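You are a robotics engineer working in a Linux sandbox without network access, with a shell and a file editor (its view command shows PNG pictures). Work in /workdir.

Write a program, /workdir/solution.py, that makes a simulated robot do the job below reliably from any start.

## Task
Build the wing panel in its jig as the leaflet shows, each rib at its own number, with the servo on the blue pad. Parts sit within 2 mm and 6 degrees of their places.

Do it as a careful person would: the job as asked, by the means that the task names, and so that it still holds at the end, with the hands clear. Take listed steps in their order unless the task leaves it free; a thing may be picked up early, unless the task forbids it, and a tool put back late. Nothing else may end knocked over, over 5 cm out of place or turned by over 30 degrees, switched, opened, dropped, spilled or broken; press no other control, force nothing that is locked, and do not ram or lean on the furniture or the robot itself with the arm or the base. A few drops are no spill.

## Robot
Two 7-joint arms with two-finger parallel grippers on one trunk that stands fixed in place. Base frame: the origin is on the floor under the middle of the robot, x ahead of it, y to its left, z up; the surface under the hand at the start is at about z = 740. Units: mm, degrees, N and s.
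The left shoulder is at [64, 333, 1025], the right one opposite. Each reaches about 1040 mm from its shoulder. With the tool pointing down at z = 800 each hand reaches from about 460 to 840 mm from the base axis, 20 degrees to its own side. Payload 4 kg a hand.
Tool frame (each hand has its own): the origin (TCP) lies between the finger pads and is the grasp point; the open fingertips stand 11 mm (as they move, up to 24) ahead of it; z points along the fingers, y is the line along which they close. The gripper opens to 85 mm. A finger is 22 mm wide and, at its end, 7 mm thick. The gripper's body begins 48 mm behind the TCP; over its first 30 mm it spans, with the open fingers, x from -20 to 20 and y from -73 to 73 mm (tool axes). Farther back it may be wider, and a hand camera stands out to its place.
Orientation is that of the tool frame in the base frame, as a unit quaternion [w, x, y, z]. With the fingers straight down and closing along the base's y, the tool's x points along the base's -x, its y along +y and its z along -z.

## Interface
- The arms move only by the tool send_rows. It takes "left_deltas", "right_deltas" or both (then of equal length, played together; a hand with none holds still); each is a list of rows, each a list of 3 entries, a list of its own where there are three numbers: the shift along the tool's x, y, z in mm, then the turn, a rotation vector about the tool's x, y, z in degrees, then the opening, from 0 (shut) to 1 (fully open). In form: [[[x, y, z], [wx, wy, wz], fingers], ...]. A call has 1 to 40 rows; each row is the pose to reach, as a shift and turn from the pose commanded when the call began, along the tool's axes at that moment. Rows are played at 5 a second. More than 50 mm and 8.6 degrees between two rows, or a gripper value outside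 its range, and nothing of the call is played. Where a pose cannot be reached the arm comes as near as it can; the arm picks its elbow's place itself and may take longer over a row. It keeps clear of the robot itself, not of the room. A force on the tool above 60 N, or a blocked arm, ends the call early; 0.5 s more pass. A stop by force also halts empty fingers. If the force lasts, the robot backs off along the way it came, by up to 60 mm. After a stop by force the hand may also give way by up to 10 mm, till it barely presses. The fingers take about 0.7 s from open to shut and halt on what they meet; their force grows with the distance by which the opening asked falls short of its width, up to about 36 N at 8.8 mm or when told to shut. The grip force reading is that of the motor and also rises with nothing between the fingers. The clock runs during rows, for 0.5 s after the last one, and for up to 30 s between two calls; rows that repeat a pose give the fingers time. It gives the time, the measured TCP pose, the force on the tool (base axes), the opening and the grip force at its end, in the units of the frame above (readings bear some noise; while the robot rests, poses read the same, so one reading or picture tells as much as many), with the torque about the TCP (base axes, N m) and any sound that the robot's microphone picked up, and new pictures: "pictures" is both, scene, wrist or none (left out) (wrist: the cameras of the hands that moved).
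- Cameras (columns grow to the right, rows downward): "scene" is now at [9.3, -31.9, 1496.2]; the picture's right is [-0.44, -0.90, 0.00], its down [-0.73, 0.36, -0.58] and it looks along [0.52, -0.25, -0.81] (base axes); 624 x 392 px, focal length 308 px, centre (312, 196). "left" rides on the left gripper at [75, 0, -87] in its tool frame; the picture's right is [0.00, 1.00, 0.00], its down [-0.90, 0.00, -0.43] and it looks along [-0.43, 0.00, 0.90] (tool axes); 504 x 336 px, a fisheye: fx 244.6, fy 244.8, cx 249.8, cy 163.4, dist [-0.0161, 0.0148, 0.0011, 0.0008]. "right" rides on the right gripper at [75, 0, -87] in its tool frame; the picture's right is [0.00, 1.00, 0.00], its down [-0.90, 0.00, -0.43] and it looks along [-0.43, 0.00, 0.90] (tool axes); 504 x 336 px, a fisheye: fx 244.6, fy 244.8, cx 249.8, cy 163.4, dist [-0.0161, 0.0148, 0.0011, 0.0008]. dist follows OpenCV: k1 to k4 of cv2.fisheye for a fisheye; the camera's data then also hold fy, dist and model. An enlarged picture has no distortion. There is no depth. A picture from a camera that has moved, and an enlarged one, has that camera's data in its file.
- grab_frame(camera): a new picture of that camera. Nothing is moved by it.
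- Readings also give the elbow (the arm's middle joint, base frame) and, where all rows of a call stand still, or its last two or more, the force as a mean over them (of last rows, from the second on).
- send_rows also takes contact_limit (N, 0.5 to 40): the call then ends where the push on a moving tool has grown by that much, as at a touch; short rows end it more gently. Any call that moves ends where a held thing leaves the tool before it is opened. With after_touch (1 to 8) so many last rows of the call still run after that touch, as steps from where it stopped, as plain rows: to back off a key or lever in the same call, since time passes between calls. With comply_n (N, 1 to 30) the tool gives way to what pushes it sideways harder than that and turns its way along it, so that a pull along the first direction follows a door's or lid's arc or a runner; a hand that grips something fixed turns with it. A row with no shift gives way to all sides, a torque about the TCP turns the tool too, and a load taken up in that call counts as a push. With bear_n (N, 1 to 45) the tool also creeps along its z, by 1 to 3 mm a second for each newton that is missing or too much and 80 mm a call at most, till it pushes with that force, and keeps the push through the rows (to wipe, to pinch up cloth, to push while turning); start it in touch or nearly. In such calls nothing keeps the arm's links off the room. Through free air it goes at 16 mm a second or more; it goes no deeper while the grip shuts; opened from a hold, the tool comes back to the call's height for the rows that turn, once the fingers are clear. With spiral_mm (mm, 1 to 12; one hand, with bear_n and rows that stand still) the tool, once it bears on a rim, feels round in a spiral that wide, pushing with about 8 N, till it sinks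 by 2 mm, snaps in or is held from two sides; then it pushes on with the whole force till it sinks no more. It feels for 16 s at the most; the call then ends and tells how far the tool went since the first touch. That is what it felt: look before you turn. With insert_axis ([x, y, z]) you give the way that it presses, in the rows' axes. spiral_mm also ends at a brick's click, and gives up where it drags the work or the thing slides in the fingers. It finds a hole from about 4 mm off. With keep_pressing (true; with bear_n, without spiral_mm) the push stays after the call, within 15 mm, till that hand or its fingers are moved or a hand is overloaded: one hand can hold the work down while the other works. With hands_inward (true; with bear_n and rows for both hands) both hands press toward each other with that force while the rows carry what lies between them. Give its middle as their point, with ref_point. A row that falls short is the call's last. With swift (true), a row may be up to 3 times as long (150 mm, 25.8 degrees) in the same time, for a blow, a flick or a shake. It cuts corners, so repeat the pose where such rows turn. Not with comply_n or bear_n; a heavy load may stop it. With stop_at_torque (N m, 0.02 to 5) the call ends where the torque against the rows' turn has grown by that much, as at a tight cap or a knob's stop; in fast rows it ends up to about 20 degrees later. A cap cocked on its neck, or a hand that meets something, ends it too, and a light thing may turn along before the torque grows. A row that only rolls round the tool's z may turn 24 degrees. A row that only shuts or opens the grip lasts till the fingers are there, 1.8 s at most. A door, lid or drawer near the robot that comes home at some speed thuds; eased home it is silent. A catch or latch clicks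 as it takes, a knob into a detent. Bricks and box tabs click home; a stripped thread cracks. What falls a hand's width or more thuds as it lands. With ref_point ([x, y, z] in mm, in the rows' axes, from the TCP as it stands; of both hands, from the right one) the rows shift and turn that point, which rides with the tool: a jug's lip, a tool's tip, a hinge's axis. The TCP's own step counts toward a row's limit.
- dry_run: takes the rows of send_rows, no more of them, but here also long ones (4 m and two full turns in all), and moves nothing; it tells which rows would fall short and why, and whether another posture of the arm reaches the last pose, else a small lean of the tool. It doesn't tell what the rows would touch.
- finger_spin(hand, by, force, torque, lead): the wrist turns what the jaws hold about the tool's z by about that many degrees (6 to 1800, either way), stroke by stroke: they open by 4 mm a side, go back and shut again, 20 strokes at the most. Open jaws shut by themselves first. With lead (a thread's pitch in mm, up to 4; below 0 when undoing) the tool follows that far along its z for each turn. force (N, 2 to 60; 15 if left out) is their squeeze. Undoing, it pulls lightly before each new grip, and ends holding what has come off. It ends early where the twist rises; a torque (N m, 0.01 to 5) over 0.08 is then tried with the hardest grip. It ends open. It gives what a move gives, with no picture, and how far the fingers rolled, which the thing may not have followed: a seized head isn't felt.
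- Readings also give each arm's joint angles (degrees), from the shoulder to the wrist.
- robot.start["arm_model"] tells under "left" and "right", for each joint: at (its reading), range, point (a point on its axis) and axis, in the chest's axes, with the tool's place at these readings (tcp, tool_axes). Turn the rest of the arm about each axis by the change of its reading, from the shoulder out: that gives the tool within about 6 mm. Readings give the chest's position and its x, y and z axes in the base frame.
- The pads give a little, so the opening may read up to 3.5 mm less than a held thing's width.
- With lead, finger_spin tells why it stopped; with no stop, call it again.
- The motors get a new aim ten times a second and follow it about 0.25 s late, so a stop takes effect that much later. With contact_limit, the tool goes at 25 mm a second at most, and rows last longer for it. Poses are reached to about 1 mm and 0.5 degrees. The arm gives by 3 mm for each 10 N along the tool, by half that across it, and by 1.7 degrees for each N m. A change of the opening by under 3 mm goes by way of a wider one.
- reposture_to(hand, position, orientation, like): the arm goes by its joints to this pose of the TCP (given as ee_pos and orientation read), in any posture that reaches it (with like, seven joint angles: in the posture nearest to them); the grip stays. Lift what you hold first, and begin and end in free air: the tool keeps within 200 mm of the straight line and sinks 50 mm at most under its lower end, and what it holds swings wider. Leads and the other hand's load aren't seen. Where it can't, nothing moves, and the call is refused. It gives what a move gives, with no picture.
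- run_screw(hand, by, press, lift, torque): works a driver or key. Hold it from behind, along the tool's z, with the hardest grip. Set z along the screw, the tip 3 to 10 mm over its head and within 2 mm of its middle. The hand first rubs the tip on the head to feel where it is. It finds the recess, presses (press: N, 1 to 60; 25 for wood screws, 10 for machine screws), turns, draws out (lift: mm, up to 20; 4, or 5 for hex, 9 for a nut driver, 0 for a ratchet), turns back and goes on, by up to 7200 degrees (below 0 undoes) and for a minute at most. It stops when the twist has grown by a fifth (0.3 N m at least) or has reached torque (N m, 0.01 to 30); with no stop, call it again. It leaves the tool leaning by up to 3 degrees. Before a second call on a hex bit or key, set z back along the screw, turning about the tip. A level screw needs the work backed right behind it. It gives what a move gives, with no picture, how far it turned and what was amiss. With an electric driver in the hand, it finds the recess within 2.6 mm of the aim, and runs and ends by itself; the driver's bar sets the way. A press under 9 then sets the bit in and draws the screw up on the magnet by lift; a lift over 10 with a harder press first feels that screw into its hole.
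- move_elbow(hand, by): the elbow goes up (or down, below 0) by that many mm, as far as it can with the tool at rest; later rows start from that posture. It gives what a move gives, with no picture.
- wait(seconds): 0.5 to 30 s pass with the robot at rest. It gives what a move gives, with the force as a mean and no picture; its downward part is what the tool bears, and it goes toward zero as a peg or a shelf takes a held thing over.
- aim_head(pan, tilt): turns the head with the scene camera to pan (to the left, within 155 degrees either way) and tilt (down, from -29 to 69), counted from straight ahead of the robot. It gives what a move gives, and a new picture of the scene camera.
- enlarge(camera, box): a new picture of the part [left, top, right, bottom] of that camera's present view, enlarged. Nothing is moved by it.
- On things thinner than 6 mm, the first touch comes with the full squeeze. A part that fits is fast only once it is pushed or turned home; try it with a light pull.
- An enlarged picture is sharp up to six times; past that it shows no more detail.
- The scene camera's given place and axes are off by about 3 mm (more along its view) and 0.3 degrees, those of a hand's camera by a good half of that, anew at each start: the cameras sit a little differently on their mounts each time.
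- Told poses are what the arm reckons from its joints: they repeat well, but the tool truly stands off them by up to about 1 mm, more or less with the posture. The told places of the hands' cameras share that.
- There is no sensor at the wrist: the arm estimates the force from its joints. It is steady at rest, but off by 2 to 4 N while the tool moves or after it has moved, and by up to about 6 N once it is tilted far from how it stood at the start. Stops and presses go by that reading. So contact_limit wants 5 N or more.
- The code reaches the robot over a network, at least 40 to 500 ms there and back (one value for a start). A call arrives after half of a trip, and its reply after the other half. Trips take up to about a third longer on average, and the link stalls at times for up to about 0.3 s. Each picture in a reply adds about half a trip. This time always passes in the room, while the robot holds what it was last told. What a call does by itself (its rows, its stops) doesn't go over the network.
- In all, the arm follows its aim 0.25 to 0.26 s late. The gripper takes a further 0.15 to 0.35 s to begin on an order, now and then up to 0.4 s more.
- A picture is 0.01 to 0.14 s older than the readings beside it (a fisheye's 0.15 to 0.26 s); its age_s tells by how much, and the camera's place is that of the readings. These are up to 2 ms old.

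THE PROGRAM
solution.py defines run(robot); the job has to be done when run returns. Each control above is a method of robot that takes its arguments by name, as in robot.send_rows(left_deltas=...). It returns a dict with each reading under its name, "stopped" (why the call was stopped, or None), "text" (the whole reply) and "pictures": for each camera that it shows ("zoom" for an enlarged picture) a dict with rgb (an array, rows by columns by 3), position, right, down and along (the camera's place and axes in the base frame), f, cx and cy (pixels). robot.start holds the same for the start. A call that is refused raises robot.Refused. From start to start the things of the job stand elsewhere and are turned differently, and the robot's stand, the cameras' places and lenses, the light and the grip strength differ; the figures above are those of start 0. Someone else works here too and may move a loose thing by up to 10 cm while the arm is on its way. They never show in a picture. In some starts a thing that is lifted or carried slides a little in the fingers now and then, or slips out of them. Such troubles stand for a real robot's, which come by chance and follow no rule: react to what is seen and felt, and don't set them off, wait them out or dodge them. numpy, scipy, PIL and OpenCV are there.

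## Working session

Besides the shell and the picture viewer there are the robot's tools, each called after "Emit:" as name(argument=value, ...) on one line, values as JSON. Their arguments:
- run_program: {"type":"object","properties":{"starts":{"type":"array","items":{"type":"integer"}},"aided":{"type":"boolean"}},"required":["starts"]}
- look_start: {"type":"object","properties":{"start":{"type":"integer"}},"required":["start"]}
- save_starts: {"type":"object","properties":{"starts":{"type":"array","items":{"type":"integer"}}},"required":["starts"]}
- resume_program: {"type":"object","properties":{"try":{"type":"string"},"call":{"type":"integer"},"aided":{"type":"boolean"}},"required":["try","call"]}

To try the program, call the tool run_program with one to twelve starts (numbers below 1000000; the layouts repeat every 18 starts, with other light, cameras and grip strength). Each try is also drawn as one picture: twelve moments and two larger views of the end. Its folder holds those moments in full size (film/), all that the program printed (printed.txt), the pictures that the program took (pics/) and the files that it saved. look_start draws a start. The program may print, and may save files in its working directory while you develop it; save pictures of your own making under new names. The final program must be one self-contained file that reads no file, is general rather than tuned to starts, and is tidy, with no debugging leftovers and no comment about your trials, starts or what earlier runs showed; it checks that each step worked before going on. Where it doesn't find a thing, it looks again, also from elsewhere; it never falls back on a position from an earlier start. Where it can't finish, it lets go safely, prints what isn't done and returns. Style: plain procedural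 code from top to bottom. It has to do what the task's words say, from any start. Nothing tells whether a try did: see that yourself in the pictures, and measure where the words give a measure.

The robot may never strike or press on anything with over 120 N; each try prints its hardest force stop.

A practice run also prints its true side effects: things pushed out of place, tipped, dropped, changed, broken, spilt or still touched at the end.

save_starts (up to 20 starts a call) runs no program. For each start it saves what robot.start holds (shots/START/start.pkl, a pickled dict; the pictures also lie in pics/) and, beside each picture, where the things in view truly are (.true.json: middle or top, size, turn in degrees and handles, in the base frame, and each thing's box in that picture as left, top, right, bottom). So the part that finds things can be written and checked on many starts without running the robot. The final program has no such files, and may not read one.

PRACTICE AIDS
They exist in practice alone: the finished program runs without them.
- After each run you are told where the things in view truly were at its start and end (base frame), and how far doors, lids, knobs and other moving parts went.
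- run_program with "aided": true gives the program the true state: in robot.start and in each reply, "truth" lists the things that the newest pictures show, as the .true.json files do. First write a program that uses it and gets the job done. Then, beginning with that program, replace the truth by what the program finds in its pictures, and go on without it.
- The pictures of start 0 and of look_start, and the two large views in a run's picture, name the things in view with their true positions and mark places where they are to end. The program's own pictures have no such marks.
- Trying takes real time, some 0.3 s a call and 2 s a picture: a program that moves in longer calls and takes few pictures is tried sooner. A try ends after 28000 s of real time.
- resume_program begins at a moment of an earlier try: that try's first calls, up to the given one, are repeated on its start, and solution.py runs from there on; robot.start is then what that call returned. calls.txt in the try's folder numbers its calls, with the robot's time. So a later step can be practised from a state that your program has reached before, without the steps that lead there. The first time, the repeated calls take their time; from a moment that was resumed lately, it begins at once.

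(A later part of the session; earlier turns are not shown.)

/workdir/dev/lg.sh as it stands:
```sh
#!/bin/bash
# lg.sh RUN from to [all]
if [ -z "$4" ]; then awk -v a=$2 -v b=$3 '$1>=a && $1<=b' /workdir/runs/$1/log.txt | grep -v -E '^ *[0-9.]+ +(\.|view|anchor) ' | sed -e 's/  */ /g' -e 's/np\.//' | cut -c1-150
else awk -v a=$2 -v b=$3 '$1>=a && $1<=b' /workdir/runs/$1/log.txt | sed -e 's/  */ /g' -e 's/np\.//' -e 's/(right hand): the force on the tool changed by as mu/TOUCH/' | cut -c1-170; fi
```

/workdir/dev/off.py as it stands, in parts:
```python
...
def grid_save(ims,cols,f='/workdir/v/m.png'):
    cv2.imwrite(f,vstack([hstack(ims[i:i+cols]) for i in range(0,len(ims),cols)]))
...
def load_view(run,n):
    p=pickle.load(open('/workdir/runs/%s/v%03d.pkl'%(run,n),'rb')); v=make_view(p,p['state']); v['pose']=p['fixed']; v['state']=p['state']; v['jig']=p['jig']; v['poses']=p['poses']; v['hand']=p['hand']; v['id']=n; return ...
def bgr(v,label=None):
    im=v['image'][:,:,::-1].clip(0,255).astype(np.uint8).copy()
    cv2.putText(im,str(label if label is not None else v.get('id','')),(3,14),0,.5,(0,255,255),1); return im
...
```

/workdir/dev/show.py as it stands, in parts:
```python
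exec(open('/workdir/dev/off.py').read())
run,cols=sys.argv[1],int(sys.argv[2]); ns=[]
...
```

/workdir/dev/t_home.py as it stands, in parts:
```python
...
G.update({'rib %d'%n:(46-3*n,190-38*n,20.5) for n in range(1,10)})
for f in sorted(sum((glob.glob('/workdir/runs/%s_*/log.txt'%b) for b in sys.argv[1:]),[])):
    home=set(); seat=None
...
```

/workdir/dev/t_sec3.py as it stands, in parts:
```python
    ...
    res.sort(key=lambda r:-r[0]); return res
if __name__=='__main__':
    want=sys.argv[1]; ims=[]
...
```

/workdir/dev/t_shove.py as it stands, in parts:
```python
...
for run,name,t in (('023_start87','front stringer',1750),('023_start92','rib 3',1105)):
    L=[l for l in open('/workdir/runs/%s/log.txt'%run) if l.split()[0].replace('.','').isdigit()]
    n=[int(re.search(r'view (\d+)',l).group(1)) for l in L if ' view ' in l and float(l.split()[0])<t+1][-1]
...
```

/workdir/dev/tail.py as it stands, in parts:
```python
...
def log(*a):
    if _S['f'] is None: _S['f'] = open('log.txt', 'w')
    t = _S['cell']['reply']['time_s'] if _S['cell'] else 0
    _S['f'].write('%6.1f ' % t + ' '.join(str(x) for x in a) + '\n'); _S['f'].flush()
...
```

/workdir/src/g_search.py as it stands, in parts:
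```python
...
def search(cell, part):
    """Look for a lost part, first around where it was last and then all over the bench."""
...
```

Emit:
run_program(starts=[201,202,203,204,205,206,207,208,209,210,211,212])

```text
start 201: the program ran to its end; ended at 192 s after 110 calls; force stops 0; side effects: none; picture: runs/028_start201/film.png
truly, at the start (base frame, mm): leading edge strip middle [540.0, -612.0, 765.0], turned -180.0 degrees; dark comb spar middle [540.0, -643.0, 767.0], turned -180.0 degrees; red comb spar middle [540.0, -672.0, 765.0], turned -180.0 degrees; trailing edge strip middle [540.0, -708.0, 763.0], turned -180.0 degrees; carbon spar middle [540.0, -744.0, 763.0], turned -180.0 degrees; spruce stringer middle [540.0, -773.0, 763.0], turned -180.0 degrees; spruce stringer middle [540.0, -802.0, 763.0], turned -180.0 degrees; wing rib middle [622.0, -75.0, 767.0], turned -90.0 degrees; wing rib middle [622.0, 5.0, 767.0], turned -90.0 degrees; wing rib middle [622.0, -115.0, 767.0], turned -90.0 degrees; wing rib middle [622.0, -35.0, 767.0], turned -90.0 degrees; wing rib middle [438.0, -15.0, 767.0], turned -90.0 degrees; wing rib middle [438.0, -95.0, 767.0], turned -90.0 degrees; wing rib middle [438.0, 25.0, 767.0], turned -90.0 degrees; wing rib middle [438.0, -135.0, 767.0], turned -90.0 degrees; wing rib middle [438.0, -55.0, 767.0], turned -90.0 degrees
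truly, at the end (base frame, mm): leading edge strip middle [474.0, -380.0, 781.0], turned -90.0 degrees; dark comb spar middle [540.0, -643.0, 767.0], turned -180.0 degrees; red comb spar middle [540.0, -672.0, 765.0], turned -180.0 degrees; trailing edge strip middle [635.0, -380.0, 779.0], turned -99.0 degrees; carbon spar middle [540.0, -744.0, 763.0], turned -180.0 degrees; spruce stringer middle [540.0, -773.0, 763.0], turned -180.0 degrees; spruce stringer middle [540.0, -802.0, 763.0], turned -180.0 degrees; wing rib middle [622.0, -75.0, 767.0], turned -90.0 degrees; wing rib middle [622.0, 5.0, 767.0], turned -90.0 degrees; wing rib middle [622.0, -115.0, 767.0], turned -90.0 degrees; wing rib middle [622.0, -35.0, 767.0], turned -90.0 degrees; wing rib middle [438.0, -15.0, 767.0], turned -90.0 degrees; wing rib middle [438.0, -95.0, 767.0], turned -90.0 degrees; wing rib middle [438.0, 25.0, 767.0], turned -90.0 degrees; wing rib middle [438.0, -135.0, 767.0], turned -90.0 degrees; wing rib middle [438.0, -55.0, 767.0], turned -90.0 degrees
done [True, True]

start 202: the program ran to its end; ended at 531 s after 263 calls; force stops 0; side effects: none; picture: runs/028_start202/film.png
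truly, at the start (base frame, mm): leading edge strip middle [490.0, -512.0, 765.0], turned -180.0 degrees; dark comb spar middle [490.0, -543.0, 767.0], turned 180.0 degrees; red comb spar middle [490.0, -572.0, 765.0], turned 180.0 degrees; trailing edge strip middle [490.0, -608.0, 763.0], turned -180.0 degrees; carbon spar middle [548.0, -733.0, 750.0], turned -16.0 degrees; spruce stringer middle [490.0, -673.0, 763.0], turned 180.0 degrees; spruce stringer middle [544.0, -748.0, 748.0], turned -20.0 degrees; wing rib middle [572.0, 25.0, 767.0], turned -90.0 degrees; wing rib middle [572.0, 105.0, 767.0], turned -90.0 degrees; wing rib middle [572.0, -15.0, 767.0], turned -90.0 degrees; wing rib middle [572.0, 65.0, 767.0], turned -90.0 degrees; wing rib middle [388.0, 85.0, 767.0], turned -90.0 degrees; wing rib middle [388.0, 5.0, 767.0], turned -90.0 degrees; wing rib middle [388.0, 125.0, 767.0], turned -90.0 degrees; wing rib middle [388.0, -35.0, 767.0], turned -90.0 degrees; wing rib middle [388.0, 45.0, 767.0], turned -90.0 degrees
truly, at the end (base frame, mm): leading edge strip middle [423.0, -280.0, 781.0], turned -90.0 degrees; dark comb spar middle [490.0, -543.0, 767.0], turned -180.0 degrees; red comb spar middle [490.0, -572.0, 765.0], turned -180.0 degrees; trailing edge strip middle [584.0, -280.0, 779.0], turned -99.0 degrees; carbon spar middle [548.0, -733.0, 750.0], turned -16.0 degrees; spruce stringer middle [490.0, -673.0, 763.0], turned -180.0 degrees; spruce stringer middle [544.0, -748.0, 748.0], turned -20.0 degrees; wing rib middle [572.0, 25.0, 767.0], turned -90.0 degrees; wing rib middle [572.0, 105.0, 767.0], turned -90.0 degrees; wing rib middle [572.0, -15.0, 767.0], turned -90.0 degrees; wing rib middle [572.0, 65.0, 767.0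], turned -90.0 degrees; wing rib middle [388.0, 85.0, 767.0], turned -90.0 degrees; wing rib middle [388.0, 5.0, 767.0], turned -90.0 degrees; wing rib middle [388.0, 125.0, 767.0], turned -90.0 degrees; wing rib middle [388.0, -35.0, 767.0], turned -90.0 degrees; wing rib middle [388.0, 45.0, 767.0], turned -90.0 degrees
leading edge: laid down on purpose
leading edge: the left hand cannot reach it
done [True, True]

start 203: the program ran to its end; ended at 459 s after 237 calls; force stops 0; side effects: none; picture: runs/028_start203/film.png
truly, at the start (base frame, mm): leading edge strip middle [590.0, -612.0, 765.0], turned -180.0 degrees; dark comb spar middle [590.0, -643.0, 767.0], turned 180.0 degrees; red comb spar middle [590.0, -672.0, 765.0], turned 180.0 degrees; trailing edge strip middle [590.0, -708.0, 763.0], turned -180.0 degrees; carbon spar middle [590.0, -744.0, 763.0], turned 180.0 degrees; spruce stringer middle [670.0, -885.0, 742.0], turned -7.0 degrees; spruce stringer middle [590.0, -802.0, 763.0], turned 180.0 degrees; wing rib middle [672.0, -75.0, 767.0], turned -90.0 degrees; wing rib middle [672.0, 5.0, 767.0], turned -90.0 degrees; wing rib middle [672.0, -115.0, 767.0], turned -90.0 degrees; wing rib middle [672.0, -35.0, 767.0], turned -90.0 degrees; wing rib middle [488.0, -15.0, 767.0], turned -90.0 degrees; wing rib middle [488.0, -95.0, 767.0], turned -90.0 degrees; wing rib middle [488.0, 25.0, 767.0], turned -90.0 degrees; wing rib middle [488.0, -135.0, 767.0], turned -90.0 degrees; wing rib middle [488.0, -55.0, 767.0], turned -90.0 degrees
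truly, at the end (base frame, mm): leading edge strip middle [524.0, -380.0, 781.0], turned -90.0 degrees; dark comb spar middle [590.0, -643.0, 767.0], turned -180.0 degrees; red comb spar middle [590.0, -672.0, 765.0], turned -180.0 degrees; trailing edge strip middle [684.0, -380.0, 779.0], turned -99.0 degrees; carbon spar middle [590.0, -744.0, 763.0], turned -180.0 degrees; spruce stringer middle [670.0, -885.0, 742.0], turned -7.0 degrees; spruce stringer middle [590.0, -802.0, 763.0], turned -180.0 degrees; wing rib middle [672.0, -75.0, 767.0], turned -90.0 degrees; wing rib middle [672.0, 5.0, 767.0], turned -90.0 degrees; wing rib middle [672.0, -115.0, 767.0], turned -90.0 degrees; wing rib middle [672.0, -35.0, 767.0], turned -90.0 degrees; wing rib middle [488.0, -15.0, 767.0], turned -90.0 degrees; wing rib middle [488.0, -95.0, 767.0], turned -90.0 degrees; wing rib middle [488.0, 25.0, 767.0], turned -90.0 degrees; wing rib middle [488.0, -135.0, 767.0], turned -90.0 degrees; wing rib middle [488.0, -55.0, 767.0], turned -90.0 degrees
leading edge: it slipped out of the fingers
trailing edge: it slipped out of the fingers
done [True, True]

start 204: the program ran to its end; ended at 156 s after 106 calls; force stops 0; side effects: none; picture: runs/028_start204/film.png
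truly, at the start (base frame, mm): leading edge strip middle [640.0, -512.0, 765.0], turned -180.0 degrees; dark comb spar middle [640.0, -543.0, 767.0], turned 180.0 degrees; red comb spar middle [640.0, -572.0, 765.0], turned 180.0 degrees; trailing edge strip middle [640.0, -608.0, 763.0], turned -180.0 degrees; carbon spar middle [640.0, -644.0, 763.0], turned 180.0 degrees; spruce stringer middle [640.0, -673.0, 763.0], turned 180.0 degrees; spruce stringer middle [669.0, -780.0, 747.0], turned 157.0 degrees; wing rib middle [722.0, 25.0, 767.0], turned -90.0 degrees; wing rib middle [722.0, 105.0, 767.0], turned -90.0 degrees; wing rib middle [722.0, -15.0, 767.0], turned -90.0 degrees; wing rib middle [722.0, 65.0, 767.0], turned -90.0 degrees; wing rib middle [538.0, 85.0, 767.0], turned -90.0 degrees; wing rib middle [538.0, 5.0, 767.0], turned -90.0 degrees; wing rib middle [538.0, 125.0, 767.0], turned -90.0 degrees; wing rib middle [538.0, -35.0, 767.0], turned -90.0 degrees; wing rib middle [538.0, 45.0, 767.0], turned -90.0 degrees
truly, at the end (base frame, mm): leading edge strip middle [574.0, -280.0, 781.0], turned -90.0 degrees; dark comb spar middle [640.0, -543.0, 767.0], turned 180.0 degrees; red comb spar middle [640.0, -572.0, 765.0], turned 180.0 degrees; trailing edge strip middle [734.0, -280.0, 779.0], turned -99.0 degrees; carbon spar middle [640.0, -644.0, 763.0], turned 180.0 degrees; spruce stringer middle [640.0, -673.0, 763.0], turned 180.0 degrees; spruce stringer middle [669.0, -780.0, 747.0], turned 157.0 degrees; wing rib middle [722.0, 25.0, 767.0], turned -90.0 degrees; wing rib middle [722.0, 105.0, 767.0], turned -90.0 degrees; wing rib middle [722.0, -15.0, 767.0], turned -90.0 degrees; wing rib middle [722.0, 65.0, 767.0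], turned -90.0 degrees; wing rib middle [538.0, 85.0, 767.0], turned -90.0 degrees; wing rib middle [538.0, 5.0, 767.0], turned -90.0 degrees; wing rib middle [538.0, 125.0, 767.0], turned -90.0 degrees; wing rib middle [538.0, -35.0, 767.0], turned -90.0 degrees; wing rib middle [538.0, 45.0, 767.0], turned -90.0 degrees
done [True, True]

start 205: the program ran to its end; ended at 417 s after 187 calls; force stops 0; side effects: none; picture: runs/028_start205/film.png
truly, at the start (base frame, mm): leading edge strip middle [590.0, -562.0, 765.0], turned -180.0 degrees; dark comb spar middle [590.0, -593.0, 767.0], turned -180.0 degrees; red comb spar middle [590.0, -622.0, 765.0], turned -180.0 degrees; trailing edge strip middle [630.0, -830.0, 742.0], turned -12.0 degrees; carbon spar middle [590.0, -694.0, 763.0], turned -180.0 degrees; spruce stringer middle [590.0, -723.0, 763.0], turned -180.0 degrees; spruce stringer middle [590.0, -752.0, 763.0], turned -180.0 degrees; wing rib middle [672.0, -25.0, 767.0], turned -90.0 degrees; wing rib middle [672.0, 55.0, 767.0], turned -90.0 degrees; wing rib middle [672.0, -65.0, 767.0], turned -90.0 degrees; wing rib middle [672.0, 15.0, 767.0], turned -90.0 degrees; wing rib middle [488.0, 35.0, 767.0], turned -90.0 degrees; wing rib middle [488.0, -45.0, 767.0], turned -90.0 degrees; wing rib middle [488.0, 75.0, 767.0], turned -90.0 degrees; wing rib middle [488.0, -85.0, 767.0], turned -90.0 degrees; wing rib middle [488.0, -5.0, 767.0], turned -90.0 degrees
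truly, at the end (base frame, mm): leading edge strip middle [524.0, -330.0, 781.0], turned -90.0 degrees; dark comb spar middle [590.0, -593.0, 767.0], turned -180.0 degrees; red comb spar middle [590.0, -622.0, 765.0], turned -180.0 degrees; trailing edge strip middle [684.0, -329.0, 779.0], turned -99.0 degrees; carbon spar middle [590.0, -694.0, 763.0], turned -180.0 degrees; spruce stringer middle [590.0, -723.0, 763.0], turned -180.0 degrees; spruce stringer middle [590.0, -752.0, 763.0], turned -180.0 degrees; wing rib middle [672.0, -25.0, 767.0], turned -90.0 degrees; wing rib middle [672.0, 55.0, 767.0], turned -90.0 degrees; wing rib middle [672.0, -65.0, 767.0], turned -90.0 degrees; wing rib middle [672.0, 15.0, 767.0], turned -90.0 degrees; wing rib middle [488.0, 35.0, 767.0], turned -90.0 degrees; wing rib middle [488.0, -45.0, 767.0], turned -90.0 degrees; wing rib middle [488.0, 75.0, 767.0], turned -90.0 degrees; wing rib middle [488.0, -85.0, 767.0], turned -90.0 degrees; wing rib middle [488.0, -5.0, 767.0], turned -90.0 degrees
trailing edge: the fingers missed it
done [True, True]

start 206: the program ran to its end; ended at 527 s after 273 calls; force stops 0; side effects: none; picture: runs/028_start206/film.png
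truly, at the start (base frame, mm): leading edge strip middle [640.0, -562.0, 765.0], turned -180.0 degrees; dark comb spar middle [640.0, -593.0, 767.0], turned 180.0 degrees; red comb spar middle [640.0, -622.0, 765.0], turned 180.0 degrees; trailing edge strip middle [640.0, -658.0, 763.0], turned -180.0 degrees; carbon spar middle [734.0, -755.0, 751.0], turned 159.0 degrees; spruce stringer middle [684.0, -774.0, 750.0], turned 167.0 degrees; spruce stringer middle [663.0, -778.0, 750.0], turned -13.0 degrees; wing rib middle [722.0, -25.0, 767.0], turned -90.0 degrees; wing rib middle [722.0, 55.0, 767.0], turned -90.0 degrees; wing rib middle [722.0, -65.0, 767.0], turned -90.0 degrees; wing rib middle [722.0, 15.0, 767.0], turned -90.0 degrees; wing rib middle [538.0, 35.0, 767.0], turned -90.0 degrees; wing rib middle [538.0, -45.0, 767.0], turned -90.0 degrees; wing rib middle [538.0, 75.0, 767.0], turned -90.0 degrees; wing rib middle [538.0, -85.0, 767.0], turned -90.0 degrees; wing rib middle [538.0, -5.0, 767.0], turned -90.0 degrees
truly, at the end (base frame, mm): leading edge strip middle [573.0, -330.0, 781.0], turned -90.0 degrees; dark comb spar middle [640.0, -593.0, 767.0], turned -180.0 degrees; red comb spar middle [640.0, -622.0, 765.0], turned -180.0 degrees; trailing edge strip middle [735.0, -330.0, 779.0], turned -99.0 degrees; carbon spar middle [734.0, -755.0, 751.0], turned 159.0 degrees; spruce stringer middle [684.0, -775.0, 750.0], turned 167.0 degrees; spruce stringer middle [663.0, -779.0, 749.0], turned -13.0 degrees; wing rib middle [722.0, -25.0, 767.0], turned -90.0 degrees; wing rib middle [722.0, 55.0, 767.0], turned -90.0 degrees; wing rib middle [722.0, -65.0, 767.0], turned -90.0 degrees; wing rib middle [722.0, 15.0, 767.0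], turned -90.0 degrees; wing rib middle [538.0, 35.0, 767.0], turned -90.0 degrees; wing rib middle [538.0, -45.0, 767.0], turned -90.0 degrees; wing rib middle [538.0, 75.0, 767.0], turned -90.0 degrees; wing rib middle [538.0, -85.0, 767.0], turned -90.0 degrees; wing rib middle [538.0, -5.0, 767.0], turned -90.0 degrees
leading edge: it slipped out of the fingers
leading edge: it did not get through
trailing edge: it slipped out of the fingers
done [True, True]

start 207: the program ran to its end; ended at 162 s after 110 calls; force stops 0; side effects: none; picture: runs/028_start207/film.png
truly, at the start (base frame, mm): leading edge strip middle [540.0, -512.0, 765.0], turned -180.0 degrees; dark comb spar middle [540.0, -543.0, 767.0], turned 180.0 degrees; red comb spar middle [540.0, -572.0, 765.0], turned 180.0 degrees; trailing edge strip middle [540.0, -608.0, 763.0], turned -180.0 degrees; carbon spar middle [540.0, -644.0, 763.0], turned 180.0 degrees; spruce stringer middle [506.0, -707.0, 751.0], turned -12.0 degrees; spruce stringer middle [537.0, -810.0, 742.0], turned 162.0 degrees; wing rib middle [622.0, 25.0, 767.0], turned -90.0 degrees; wing rib middle [622.0, 105.0, 767.0], turned -90.0 degrees; wing rib middle [622.0, -15.0, 767.0], turned -90.0 degrees; wing rib middle [622.0, 65.0, 767.0], turned -90.0 degrees; wing rib middle [438.0, 85.0, 767.0], turned -90.0 degrees; wing rib middle [438.0, 5.0, 767.0], turned -90.0 degrees; wing rib middle [438.0, 125.0, 767.0], turned -90.0 degrees; wing rib middle [438.0, -35.0, 767.0], turned -90.0 degrees; wing rib middle [438.0, 45.0, 767.0], turned -90.0 degrees
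truly, at the end (base frame, mm): leading edge strip middle [474.0, -280.0, 781.0], turned -90.0 degrees; dark comb spar middle [540.0, -543.0, 767.0], turned -180.0 degrees; red comb spar middle [540.0, -572.0, 765.0], turned -180.0 degrees; trailing edge strip middle [634.0, -280.0, 779.0], turned -99.0 degrees; carbon spar middle [540.0, -644.0, 763.0], turned -180.0 degrees; spruce stringer middle [506.0, -707.0, 751.0], turned -12.0 degrees; spruce stringer middle [537.0, -810.0, 742.0], turned 162.0 degrees; wing rib middle [622.0, 25.0, 767.0], turned -90.0 degrees; wing rib middle [622.0, 105.0, 767.0], turned -90.0 degrees; wing rib middle [622.0, -15.0, 767.0], turned -90.0 degrees; wing rib middle [622.0, 65.0, 767.0], turned -90.0 degrees; wing rib middle [438.0, 85.0, 767.0], turned -90.0 degrees; wing rib middle [438.0, 5.0, 767.0], turned -90.0 degrees; wing rib middle [438.0, 125.0, 767.0], turned -90.0 degrees; wing rib middle [438.0, -35.0, 767.0], turned -90.0 degrees; wing rib middle [438.0, 45.0, 767.0], turned -90.0 degrees
done [True, True]

start 208: the program ran to its end; ended at 164 s after 106 calls; force stops 0; side effects: none; picture: runs/028_start208/film.png
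truly, at the start (base frame, mm): leading edge strip middle [540.0, -512.0, 765.0], turned 180.0 degrees; dark comb spar middle [540.0, -543.0, 767.0], turned 180.0 degrees; red comb spar middle [540.0, -572.0, 765.0], turned 180.0 degrees; trailing edge strip middle [540.0, -608.0, 763.0], turned 180.0 degrees; carbon spar middle [540.0, -644.0, 763.0], turned 180.0 degrees; spruce stringer middle [540.0, -673.0, 763.0], turned 180.0 degrees; spruce stringer middle [578.0, -724.0, 750.0], turned 164.0 degrees; wing rib middle [622.0, 25.0, 767.0], turned -90.0 degrees; wing rib middle [622.0, 105.0, 767.0], turned -90.0 degrees; wing rib middle [622.0, -15.0, 767.0], turned -90.0 degrees; wing rib middle [622.0, 65.0, 767.0], turned -90.0 degrees; wing rib middle [438.0, 85.0, 767.0], turned -90.0 degrees; wing rib middle [438.0, 5.0, 767.0], turned -90.0 degrees; wing rib middle [438.0, 125.0, 767.0], turned -90.0 degrees; wing rib middle [438.0, -35.0, 767.0], turned -90.0 degrees; wing rib middle [438.0, 45.0, 767.0], turned -90.0 degrees
truly, at the end (base frame, mm): leading edge strip middle [474.0, -280.0, 781.0], turned -90.0 degrees; dark comb spar middle [540.0, -543.0, 767.0], turned 180.0 degrees; red comb spar middle [540.0, -572.0, 765.0], turned 180.0 degrees; trailing edge strip middle [634.0, -280.0, 779.0], turned -99.0 degrees; carbon spar middle [540.0, -644.0, 763.0], turned 180.0 degrees; spruce stringer middle [540.0, -673.0, 763.0], turned 180.0 degrees; spruce stringer middle [578.0, -724.0, 750.0], turned 164.0 degrees; wing rib middle [622.0, 25.0, 767.0], turned -90.0 degrees; wing rib middle [622.0, 105.0, 767.0], turned -90.0 degrees; wing rib middle [622.0, -15.0, 767.0], turned -90.0 degrees; wing rib middle [622.0, 65.0, 767.0],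 turned -90.0 degrees; wing rib middle [438.0, 85.0, 767.0], turned -90.0 degrees; wing rib middle [438.0, 5.0, 767.0], turned -90.0 degrees; wing rib middle [438.0, 125.0, 767.0], turned -90.0 degrees; wing rib middle [438.0, -35.0, 767.0], turned -90.0 degrees; wing rib middle [438.0, 45.0, 767.0], turned -90.0 degrees
done [True, True]

start 209: the program ran to its end; ended at 500 s after 271 calls; force stops 0; side effects: none; picture: runs/028_start209/film.png
truly, at the start (base frame, mm): leading edge strip middle [440.0, -512.0, 765.0], turned -180.0 degrees; dark comb spar middle [440.0, -543.0, 767.0], turned 180.0 degrees; red comb spar middle [440.0, -572.0, 765.0], turned 180.0 degrees; trailing edge strip middle [440.0, -608.0, 763.0], turned -180.0 degrees; carbon spar middle [440.0, -644.0, 763.0], turned 180.0 degrees; spruce stringer middle [442.0, -813.0, 742.0], turned 24.0 degrees; spruce stringer middle [482.0, -823.0, 742.0], turned -155.0 degrees; wing rib middle [522.0, 25.0, 767.0], turned -90.0 degrees; wing rib middle [522.0, 105.0, 767.0], turned -90.0 degrees; wing rib middle [522.0, -15.0, 767.0], turned -90.0 degrees; wing rib middle [522.0, 65.0, 767.0], turned -90.0 degrees; wing rib middle [338.0, 85.0, 767.0], turned -90.0 degrees; wing rib middle [338.0, 5.0, 767.0], turned -90.0 degrees; wing rib middle [338.0, 125.0, 767.0], turned -90.0 degrees; wing rib middle [338.0, -35.0, 767.0], turned -90.0 degrees; wing rib middle [338.0, 45.0, 767.0], turned -90.0 degrees
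truly, at the end (base frame, mm): leading edge strip middle [374.0, -280.0, 781.0], turned -90.0 degrees; dark comb spar middle [440.0, -543.0, 767.0], turned -180.0 degrees; red comb spar middle [440.0, -572.0, 765.0], turned -180.0 degrees; trailing edge strip middle [534.0, -280.0, 778.0], turned 81.0 degrees; carbon spar middle [440.0, -644.0, 763.0], turned -180.0 degrees; spruce stringer middle [442.0, -813.0, 742.0], turned 24.0 degrees; spruce stringer middle [482.0, -823.0, 742.0], turned -155.0 degrees; wing rib middle [522.0, 25.0, 767.0], turned -90.0 degrees; wing rib middle [522.0, 105.0, 767.0], turned -90.0 degrees; wing rib middle [522.0, -15.0, 767.0], turned -90.0 degrees; wing rib middle [522.0, 65.0, 767.0], turned -90.0 degrees; wing rib middle [338.0, 85.0, 767.0], turned -90.0 degrees; wing rib middle [338.0, 5.0, 767.0], turned -90.0 degrees; wing rib middle [338.0, 125.0, 767.0], turned -90.0 degrees; wing rib middle [338.0, -35.0, 767.0], turned -90.0 degrees; wing rib middle [338.0, 45.0, 767.0], turned -90.0 degrees
leading edge: it slipped out of the fingers
trailing edge: it slipped out of the fingers
done [True, True]

start 210: the program ran to its end; ended at 179 s after 102 calls; force stops 0; side effects: none; picture: runs/028_start210/film.png
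truly, at the start (base frame, mm): leading edge strip middle [440.0, -562.0, 765.0], turned -180.0 degrees; dark comb spar middle [440.0, -593.0, 767.0], turned 180.0 degrees; red comb spar middle [441.0, -847.0, 744.0], turned 169.0 degrees; trailing edge strip middle [440.0, -658.0, 763.0], turned -180.0 degrees; carbon spar middle [440.0, -694.0, 763.0], turned 180.0 degrees; spruce stringer middle [440.0, -723.0, 763.0], turned 180.0 degrees; spruce stringer middle [440.0, -752.0, 763.0], turned 180.0 degrees; wing rib middle [522.0, -25.0, 767.0], turned -90.0 degrees; wing rib middle [522.0, 55.0, 767.0], turned -90.0 degrees; wing rib middle [522.0, -65.0, 767.0], turned -90.0 degrees; wing rib middle [522.0, 15.0, 767.0], turned -90.0 degrees; wing rib middle [338.0, 35.0, 767.0], turned -90.0 degrees; wing rib middle [338.0, -45.0, 767.0], turned -90.0 degrees; wing rib middle [338.0, 75.0, 767.0], turned -90.0 degrees; wing rib middle [338.0, -85.0, 767.0], turned -90.0 degrees; wing rib middle [338.0, -5.0, 767.0], turned -90.0 degrees
truly, at the end (base frame, mm): leading edge strip middle [374.0, -330.0, 781.0], turned -90.0 degrees; dark comb spar middle [440.0, -593.0, 767.0], turned 180.0 degrees; red comb spar middle [441.0, -847.0, 744.0], turned 169.0 degrees; trailing edge strip middle [534.0, -330.0, 779.0], turned -99.0 degrees; carbon spar middle [440.0, -694.0, 763.0], turned 180.0 degrees; spruce stringer middle [440.0, -723.0, 763.0], turned 180.0 degrees; spruce stringer middle [440.0, -752.0, 763.0], turned 180.0 degrees; wing rib middle [522.0, -25.0, 767.0], turned -90.0 degrees; wing rib middle [522.0, 55.0, 767.0], turned -90.0 degrees; wing rib middle [522.0, -65.0, 767.0], turned -90.0 degrees; wing rib middle [522.0, 15.0, 767.0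], turned -90.0 degrees; wing rib middle [338.0, 35.0, 767.0], turned -90.0 degrees; wing rib middle [338.0, -45.0, 767.0], turned -90.0 degrees; wing rib middle [338.0, 75.0, 767.0], turned -90.0 degrees; wing rib middle [338.0, -85.0, 767.0], turned -90.0 degrees; wing rib middle [338.0, -5.0, 767.0], turned -90.0 degrees
done [True, True]

start 211: the program ran to its end; ended at 186 s after 110 calls; force stops 0; side effects: none; picture: runs/028_start211/film.png
truly, at the start (base frame, mm): leading edge strip middle [540.0, -612.0, 765.0], turned -180.0 degrees; dark comb spar middle [540.0, -643.0, 767.0], turned -180.0 degrees; red comb spar middle [540.0, -672.0, 765.0], turned -180.0 degrees; trailing edge strip middle [540.0, -708.0, 763.0], turned -180.0 degrees; carbon spar middle [540.0, -744.0, 763.0], turned -180.0 degrees; spruce stringer middle [540.0, -773.0, 763.0], turned -180.0 degrees; spruce stringer middle [574.0, -880.0, 742.0], turned 4.0 degrees; wing rib middle [622.0, -75.0, 767.0], turned -90.0 degrees; wing rib middle [622.0, 5.0, 767.0], turned -90.0 degrees; wing rib middle [622.0, -115.0, 767.0], turned -90.0 degrees; wing rib middle [622.0, -35.0, 767.0], turned -90.0 degrees; wing rib middle [438.0, -15.0, 767.0], turned -90.0 degrees; wing rib middle [438.0, -95.0, 767.0], turned -90.0 degrees; wing rib middle [438.0, 25.0, 767.0], turned -90.0 degrees; wing rib middle [438.0, -135.0, 767.0], turned -90.0 degrees; wing rib middle [438.0, -55.0, 767.0], turned -90.0 degrees
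truly, at the end (base frame, mm): leading edge strip middle [473.0, -379.0, 781.0], turned -90.0 degrees; dark comb spar middle [540.0, -643.0, 767.0], turned -180.0 degrees; red comb spar middle [540.0, -672.0, 765.0], turned -180.0 degrees; trailing edge strip middle [634.0, -379.0, 779.0], turned -99.0 degrees; carbon spar middle [540.0, -744.0, 763.0], turned -180.0 degrees; spruce stringer middle [540.0, -773.0, 763.0], turned -180.0 degrees; spruce stringer middle [574.0, -880.0, 742.0], turned 4.0 degrees; wing rib middle [622.0, -75.0, 767.0], turned -90.0 degrees; wing rib middle [622.0, 5.0, 767.0], turned -90.0 degrees; wing rib middle [622.0, -115.0, 767.0], turned -90.0 degrees; wing rib middle [622.0, -35.0, 767.0], turned -90.0 degrees; wing rib middle [438.0, -15.0, 767.0], turned -90.0 degrees; wing rib middle [438.0, -95.0, 767.0], turned -90.0 degrees; wing rib middle [438.0, 25.0, 767.0], turned -90.0 degrees; wing rib middle [438.0, -135.0, 767.0], turned -90.0 degrees; wing rib middle [438.0, -55.0, 767.0], turned -90.0 degrees
done [True, True]

start 212: the program ran to its end; ended at 726 s after 311 calls; force stops 0; side effects: none; picture: runs/028_start212/film.png
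truly, at the start (base frame, mm): leading edge strip middle [440.0, -462.0, 765.0], turned -180.0 degrees; dark comb spar middle [486.0, -718.0, 747.0], turned -6.0 degrees; red comb spar middle [440.0, -522.0, 765.0], turned -180.0 degrees; trailing edge strip middle [440.0, -558.0, 763.0], turned -180.0 degrees; carbon spar middle [440.0, -594.0, 763.0], turned -180.0 degrees; spruce stringer middle [440.0, -623.0, 763.0], turned -180.0 degrees; spruce stringer middle [440.0, -652.0, 763.0], turned -180.0 degrees; wing rib middle [522.0, 75.0, 767.0], turned -90.0 degrees; wing rib middle [522.0, 155.0, 767.0], turned -90.0 degrees; wing rib middle [522.0, 35.0, 767.0], turned -90.0 degrees; wing rib middle [522.0, 115.0, 767.0], turned -90.0 degrees; wing rib middle [338.0, 135.0, 767.0], turned -90.0 degrees; wing rib middle [338.0, 55.0, 767.0], turned -90.0 degrees; wing rib middle [338.0, 175.0, 767.0], turned -90.0 degrees; wing rib middle [338.0, 15.0, 767.0], turned -90.0 degrees; wing rib middle [338.0, 95.0, 767.0], turned -90.0 degrees
truly, at the end (base frame, mm): leading edge strip middle [373.0, -230.0, 781.0], turned -90.0 degrees; dark comb spar middle [486.0, -718.0, 747.0], turned -6.0 degrees; red comb spar middle [440.0, -522.0, 765.0], turned -180.0 degrees; trailing edge strip middle [535.0, -229.0, 779.0], turned -99.0 degrees; carbon spar middle [440.0, -594.0, 763.0], turned -180.0 degrees; spruce stringer middle [440.0, -623.0, 763.0], turned -180.0 degrees; spruce stringer middle [440.0, -652.0, 763.0], turned -180.0 degrees; wing rib middle [522.0, 75.0, 767.0], turned -90.0 degrees; wing rib middle [522.0, 155.0, 767.0], turned -90.0 degrees; wing rib middle [522.0, 35.0, 767.0], turned -90.0 degrees; wing rib middle [522.0, 115.0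, 767.0], turned -90.0 degrees; wing rib middle [338.0, 135.0, 767.0], turned -90.0 degrees; wing rib middle [338.0, 55.0, 767.0], turned -90.0 degrees; wing rib middle [338.0, 175.0, 767.0], turned -90.0 degrees; wing rib middle [338.0, 15.0, 767.0], turned -90.0 degrees; wing rib middle [338.0, 95.0, 767.0], turned -90.0 degrees
leading edge: it slipped out of the fingers
leading edge: the left hand cannot reach it
trailing edge: it slipped out of the fingers
done [True, True]
```

```bash
cd /workdir; for s in 209 202 212 205 206; do echo == $s; dev/lg.sh 028_start$s 60 1000 | grep -E "SETBACK|SEARCHED|INJECT|DROP|grasp|PUTASIDE|TURN|SECTION|SEAT|SHOVE|LAYDOWN" | cut -c1-125; done
```

```text
== 209
 67.6 grasp leading edge ('cost 0.4 open 20.0 w 8.0', False, array([ 0. , 0. , -6.7]), 'h-0 s0')
 85.4 INJECT leading edge [-24.2 -77.5 33.7] y60.0 p0.0 r-0
 89.2 SETBACK in check_hold it slipped out of the fingers
 144.2 SEARCHED leading edge True [-26.6 -76.6 10.9] y61.4 p3.6 r-8
 164.7 grasp leading edge ('cost 1.7 open 20.4 w 8.0', True, array([ 9.6, -0. , -5. ]), 'h61 s3')
 189.2 SECTION leading edge [ 10.2 0.4 130. ] y89.9 p0.1 r-135
 189.2 TURN leading edge
 228.5 grasp leading edge ('cost 0.7 open 20.1 w 8.0', False, array([ 0. , -0. , -6.7]), 'h90 s30')
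 253.6 TURNED leading edge
 261.6 SECTION leading edge [ 10.1 0. 129.6] y90.1 p0.3 r0
 279.5 SEAT leading edge True [ 0.28 0.14 0.17 0.08 0.9 -0.01] True
 293.4 grasp trailing edge ('cost 0.4 open 30.0 w 18.0', False, array([-0. , 0. , -5.6]), 'h-0 s0')
 307.8 INJECT trailing edge [ 29.1 -298.4 34.1] y7.2 p0.0 r-0
 311.8 SETBACK in check_hold it slipped out of the fingers
 370.0 SEARCHED trailing edge True [ 28.8 -310.5 -4.1] y2.5 p-1.0 r10
 390.5 grasp trailing edge ('cost 23.1 open 22.5 w 18.0', False, array([-171. , -0. , -5.6]), 'h2 s10')
 420.9 SECTION trailing edge [ 9.9 0.1 129.5] y89.9 p-0.2 r-0
 420.9 SEAT trailing edge False False False
 439.6 PUTASIDE trailing edge [ 20. -328. -3.5] y0.0 p0.0 r0
 447.8 grasp trailing edge ('cost 1.8 open 30.0 w 18.0', False, array([ 9.5, -0. , -5.6]), 'h-1 s11')
 470.6 SECTION trailing edge [ 9.3 -0.7 131.5] y90.2 p0.1 r-0
 499.1 SEAT trailing edge True [ 0.44 -0.27 -0.21 -0.26 -1.55 -0.01] True
== 202
 69.7 grasp leading edge ('cost 16.1 open 20.5 w 8.0', False, array([-0. , 0. , 6.7]), 'h0 s6')
 99.6 SECTION leading edge [ 9.4 0.5 129.9] y90.1 p0.2 r-15
 99.6 TURN leading edge
 133.9 grasp leading edge ('cost 0.7 open 20.1 w 8.0', False, array([ 0. , -0. , -6.7]), 'h90 s30')
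 157.0 TURNED leading edge
 166.7 INJECT lay leading edge
 166.7 LAYDOWN right
 173.9 SETBACK in advance laid down on purpose
 237.6 SEARCHED leading edge True [ -16.1 -518.4 -22.5] y-1.8 p0.0 r0
 257.2 grasp leading edge ('cost 0.5 open 20.0 w 8.0', True, array([ 0. , -0. , -4.7]), 'h-2 s0')
 292.9 SECTION leading edge [ 8.6 0.3 129.2] y-89.9 p0.1 r-45
 292.9 TURN leading edge
 292.9 SETBACK in turn_over the left hand cannot reach it
 315.2 PUTASIDE leading edge [ 0. -556. -23.] y-0.0 p0.0 r-90
 350.0 grasp leading edge ('cost 16.6 open 20.6 w 9.0', True, array([-0. , 3.2, 0. ]), 'h0 s0')
 384.1 SECTION leading edge [ 8.4 0.2 128.6] y-89.7 p-0.1 r180
 384.1 TURN leading edge
 429.4 grasp leading edge ('cost 1.0 open 20.0 w 8.0', False, array([-9.5, -0. , -6.7]), 'h90 s28')
 446.3 TURNED leading edge
 454.3 SECTION leading edge [ 9.4 0.1 130.6] y89.8 p0.0 r-0
 480.9 SEAT leading edge True [ 0.16 -0.24 -0.45 -0.15 4.47 0.01] True
 496.0 grasp trailing edge ('cost 0.4 open 30.0 w 18.0', False, array([-0. , -0. , -5.6]), 'h0 s0')
 529.7 SEAT trailing edge True [ 0.06 -0.08 0.11 -0.14 -0.5 0.01] True
== 212
 73.7 grasp leading edge ('cost 0.3 open 20.0 w 8.0', False, array([-0. , -0. , -6.7]), 'h0 s0')
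 92.6 INJECT leading edge [ -7.9 -135.4 33.8] y37.6 p0.0 r0
 96.8 SETBACK in check_hold it slipped out of the fingers
 248.0 SEARCHED leading edge True [ -16.5 -124.8 4.5] y35.0 p-0.0 r0
 275.6 grasp leading edge ('cost 3.6 open 21.0 w 8.0', True, array([-0. , -0. , -1.6]), 'h35 s0')
 301.9 SECTION leading edge [ 9.6 -0.4 130.2] y90.0 p0.0 r-135
 301.9 TURN leading edge
 301.9 SETBACK in turn_over the left hand cannot reach it
 330.3 PUTASIDE leading edge [ 0. -556. -23.] y180.0 p0.0 r-90
 397.9 grasp leading edge ('cost 16.2 open 22.4 w 9.0', True, array([ 0. , 6.7, -0. ]), 'h0 s0')
 435.3 SECTION leading edge [ 8.6 -0. 129.6] y-89.8 p-0.0 r-165
 435.3 TURN leading edge
 477.5 grasp leading edge ('cost 1.0 open 20.0 w 8.0', False, array([-0. , -0. , -6.7]), 'h-89 s30')
 500.2 TURNED leading edge
 508.1 SECTION leading edge [ 9.7 -0.3 129.9] y-90.1 p-0.2 r-0
 538.0 SEAT leading edge True [ 0.12 0.05 0.4 0.18 1.2 -0.02] True
 553.6 grasp trailing edge ('cost 0.4 open 30.0 w 18.0', False, array([ 0. , -0. , -5.6]), 'h0 s0')
 570.9 INJECT trailing edge [ 71. -148.8 34.5] y44.2 p0.0 r0
 575.0 SETBACK in check_hold it slipped out of the fingers
 646.1 SEARCHED trailing edge True [ 70.3 -146. 17. ] y44.0 p-5.0 r-5
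 669.2 grasp trailing edge ('cost 1.7 open 30.0 w 18.0', False, array([19. , -0. , -5.6]), 'h44 s8')
 696.9 SECTION trailing edge [ 10.1 0.2 129.7] y-90.1 p0.0 r0
 725.0 SEAT trailing edge True [ 0.25 -0.01 -0.1 -0.02 -0.51 0. ] True
== 205
 115.8 SEARCHED trailing edge True [ 58.2 -500.1 -24.1] y-11.7 p-0.0 r-20
 140.8 grasp leading edge ('cost 15.2 open 20.0 w 8.0', False, array([0. , 0. , 6.7]), 'h0 s0')
 170.3 SECTION leading edge [ 8.8 -0.5 131.2] y90.3 p0.1 r-0
 205.7 SEAT leading edge True [ 0.32 -0.22 0.13 -0.12 3.52 0.05] True
 229.3 grasp trailing edge ('cost 6.9 open 30.6 w 18.0', True, array([-57. , 0. , -2.1]), 'h-12 s0')
 255.6 SETBACK in take the fingers missed it
 320.6 SEARCHED trailing edge True [ 59.2 -497.1 -24.5] y-11.8 p0.0 r0
 344.8 grasp trailing edge ('cost 4.8 open 30.7 w 18.0', True, array([ 0.1, 0. , -0.6]), 'h-12 s8')
 380.1 SECTION trailing edge [ 10.1 -0.8 130.6] y-90.1 p-0.1 r-0
 414.4 SEAT trailing edge True [ 0.35 -0.12 -0.09 -0.09 -0.53 0.04] True
== 206
 70.1 grasp leading edge ('cost 0.3 open 20.0 w 8.0', False, array([-0. , -0. , -6.7]), 'h-0 s0')
 87.7 INJECT leading edge [ -13.3 -116.3 33.6] y45.0 p-0.0 r-0
 91.3 SETBACK in check_hold it slipped out of the fingers
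 144.1 SEARCHED leading edge True [ -21.3 -107.8 2.4] y42.4 p-0.0 r20
 166.1 grasp leading edge ('cost 3.3 open 21.4 w 8.0', True, array([ 0. , 0. , -1.6]), 'h42 s0')
 197.9 SECTION leading edge [ 9.5 -0.7 130. ] y90.1 p-0.0 r-165
 197.9 TURN leading edge
 211.8 SETBACK in haul it did not get through
 224.4 PUTASIDE leading edge [ 20. -232. -1.5] y-0.0 p0.0 r180
 253.4 grasp leading edge ('cost 17.6 open 21.4 w 8.0', False, array([-9.5, 0. , 6.8]), 'h-0 s8')
 283.4 SECTION leading edge [ 9.3 -0.6 130. ] y90.1 p0.1 r180
 283.4 TURN leading edge
 323.0 grasp leading edge ('cost 0.8 open 20.0 w 8.0', False, array([-0. , -0. , -6.7]), 'h90 s31')
 339.1 TURNED leading edge
 347.3 SECTION leading edge [ 9.8 0.1 129.9] y90.1 p0.1 r0
 370.6 SEAT leading edge True [ 0.05 0.27 0.52 0.02 -2.87 -0.04] True
 386.9 grasp trailing edge ('cost 0.3 open 30.0 w 18.0', False, array([-0. , -0. , -5.6]), 'h-0 s0')
 404.1 INJECT trailing edge [ 46.6 -238.8 34.5] y22.2 p0.0 r0
 407.9 SETBACK in check_hold it slipped out of the fingers
 462.1 SEARCHED trailing edge True [ 45.8 -236.3 7.6] y20.3 p-1.8 r-5
 479.3 grasp trailing edge ('cost 1.3 open 26.0 w 18.0', False, array([ 9.5, -0. , -5.6]), 'h20 s6')
 505.1 SECTION trailing edge [ 9.5 -0.4 130.2] y-90.2 p-0.1 r0
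 526.3 SEAT trailing edge True [ 0.35 -0.03 0. -0.05 -0.46 0. ] True
```

```bash
cd /workdir && cat > dev/t_sec.py <<'EOF'
exec(open('/workdir/dev/off.py').read())
import re
def sections(run):
    L=open('/workdir/runs/%s/log.txt'%run).read().split('\n'); n=None
    for l in L:
        m=re.search(r'view (\d+) left zoom',l)
        if m: n=int(m.group(1))
        if 'SECTION' in l: yield n, 'leading edge' if 'leading' in l else 'trailing edge', float(l.split()[0]), ' '.join(l.split()[-3::2])
if __name__=='__main__':
    ims=[]
    for d in sorted(glob.glob('/workdir/runs/%s_*'%sys.argv[1])):
        run=d.split('/')[-1]
        for n,name,t,res in sections(run):
            im=cv2.resize(bgr(load_view(run,n),'')[100:420,60:440],(216,182),interpolation=cv2.INTER_AREA)
            cv2.putText(im,'%s %d %s'%(run[9:],t,res),(3,14),0,.5,(255,0,0),1); ims.append(im)
    grid_save(ims,7)
EOF
python3 dev/t_sec.py 028
```

```text
(no output)
```

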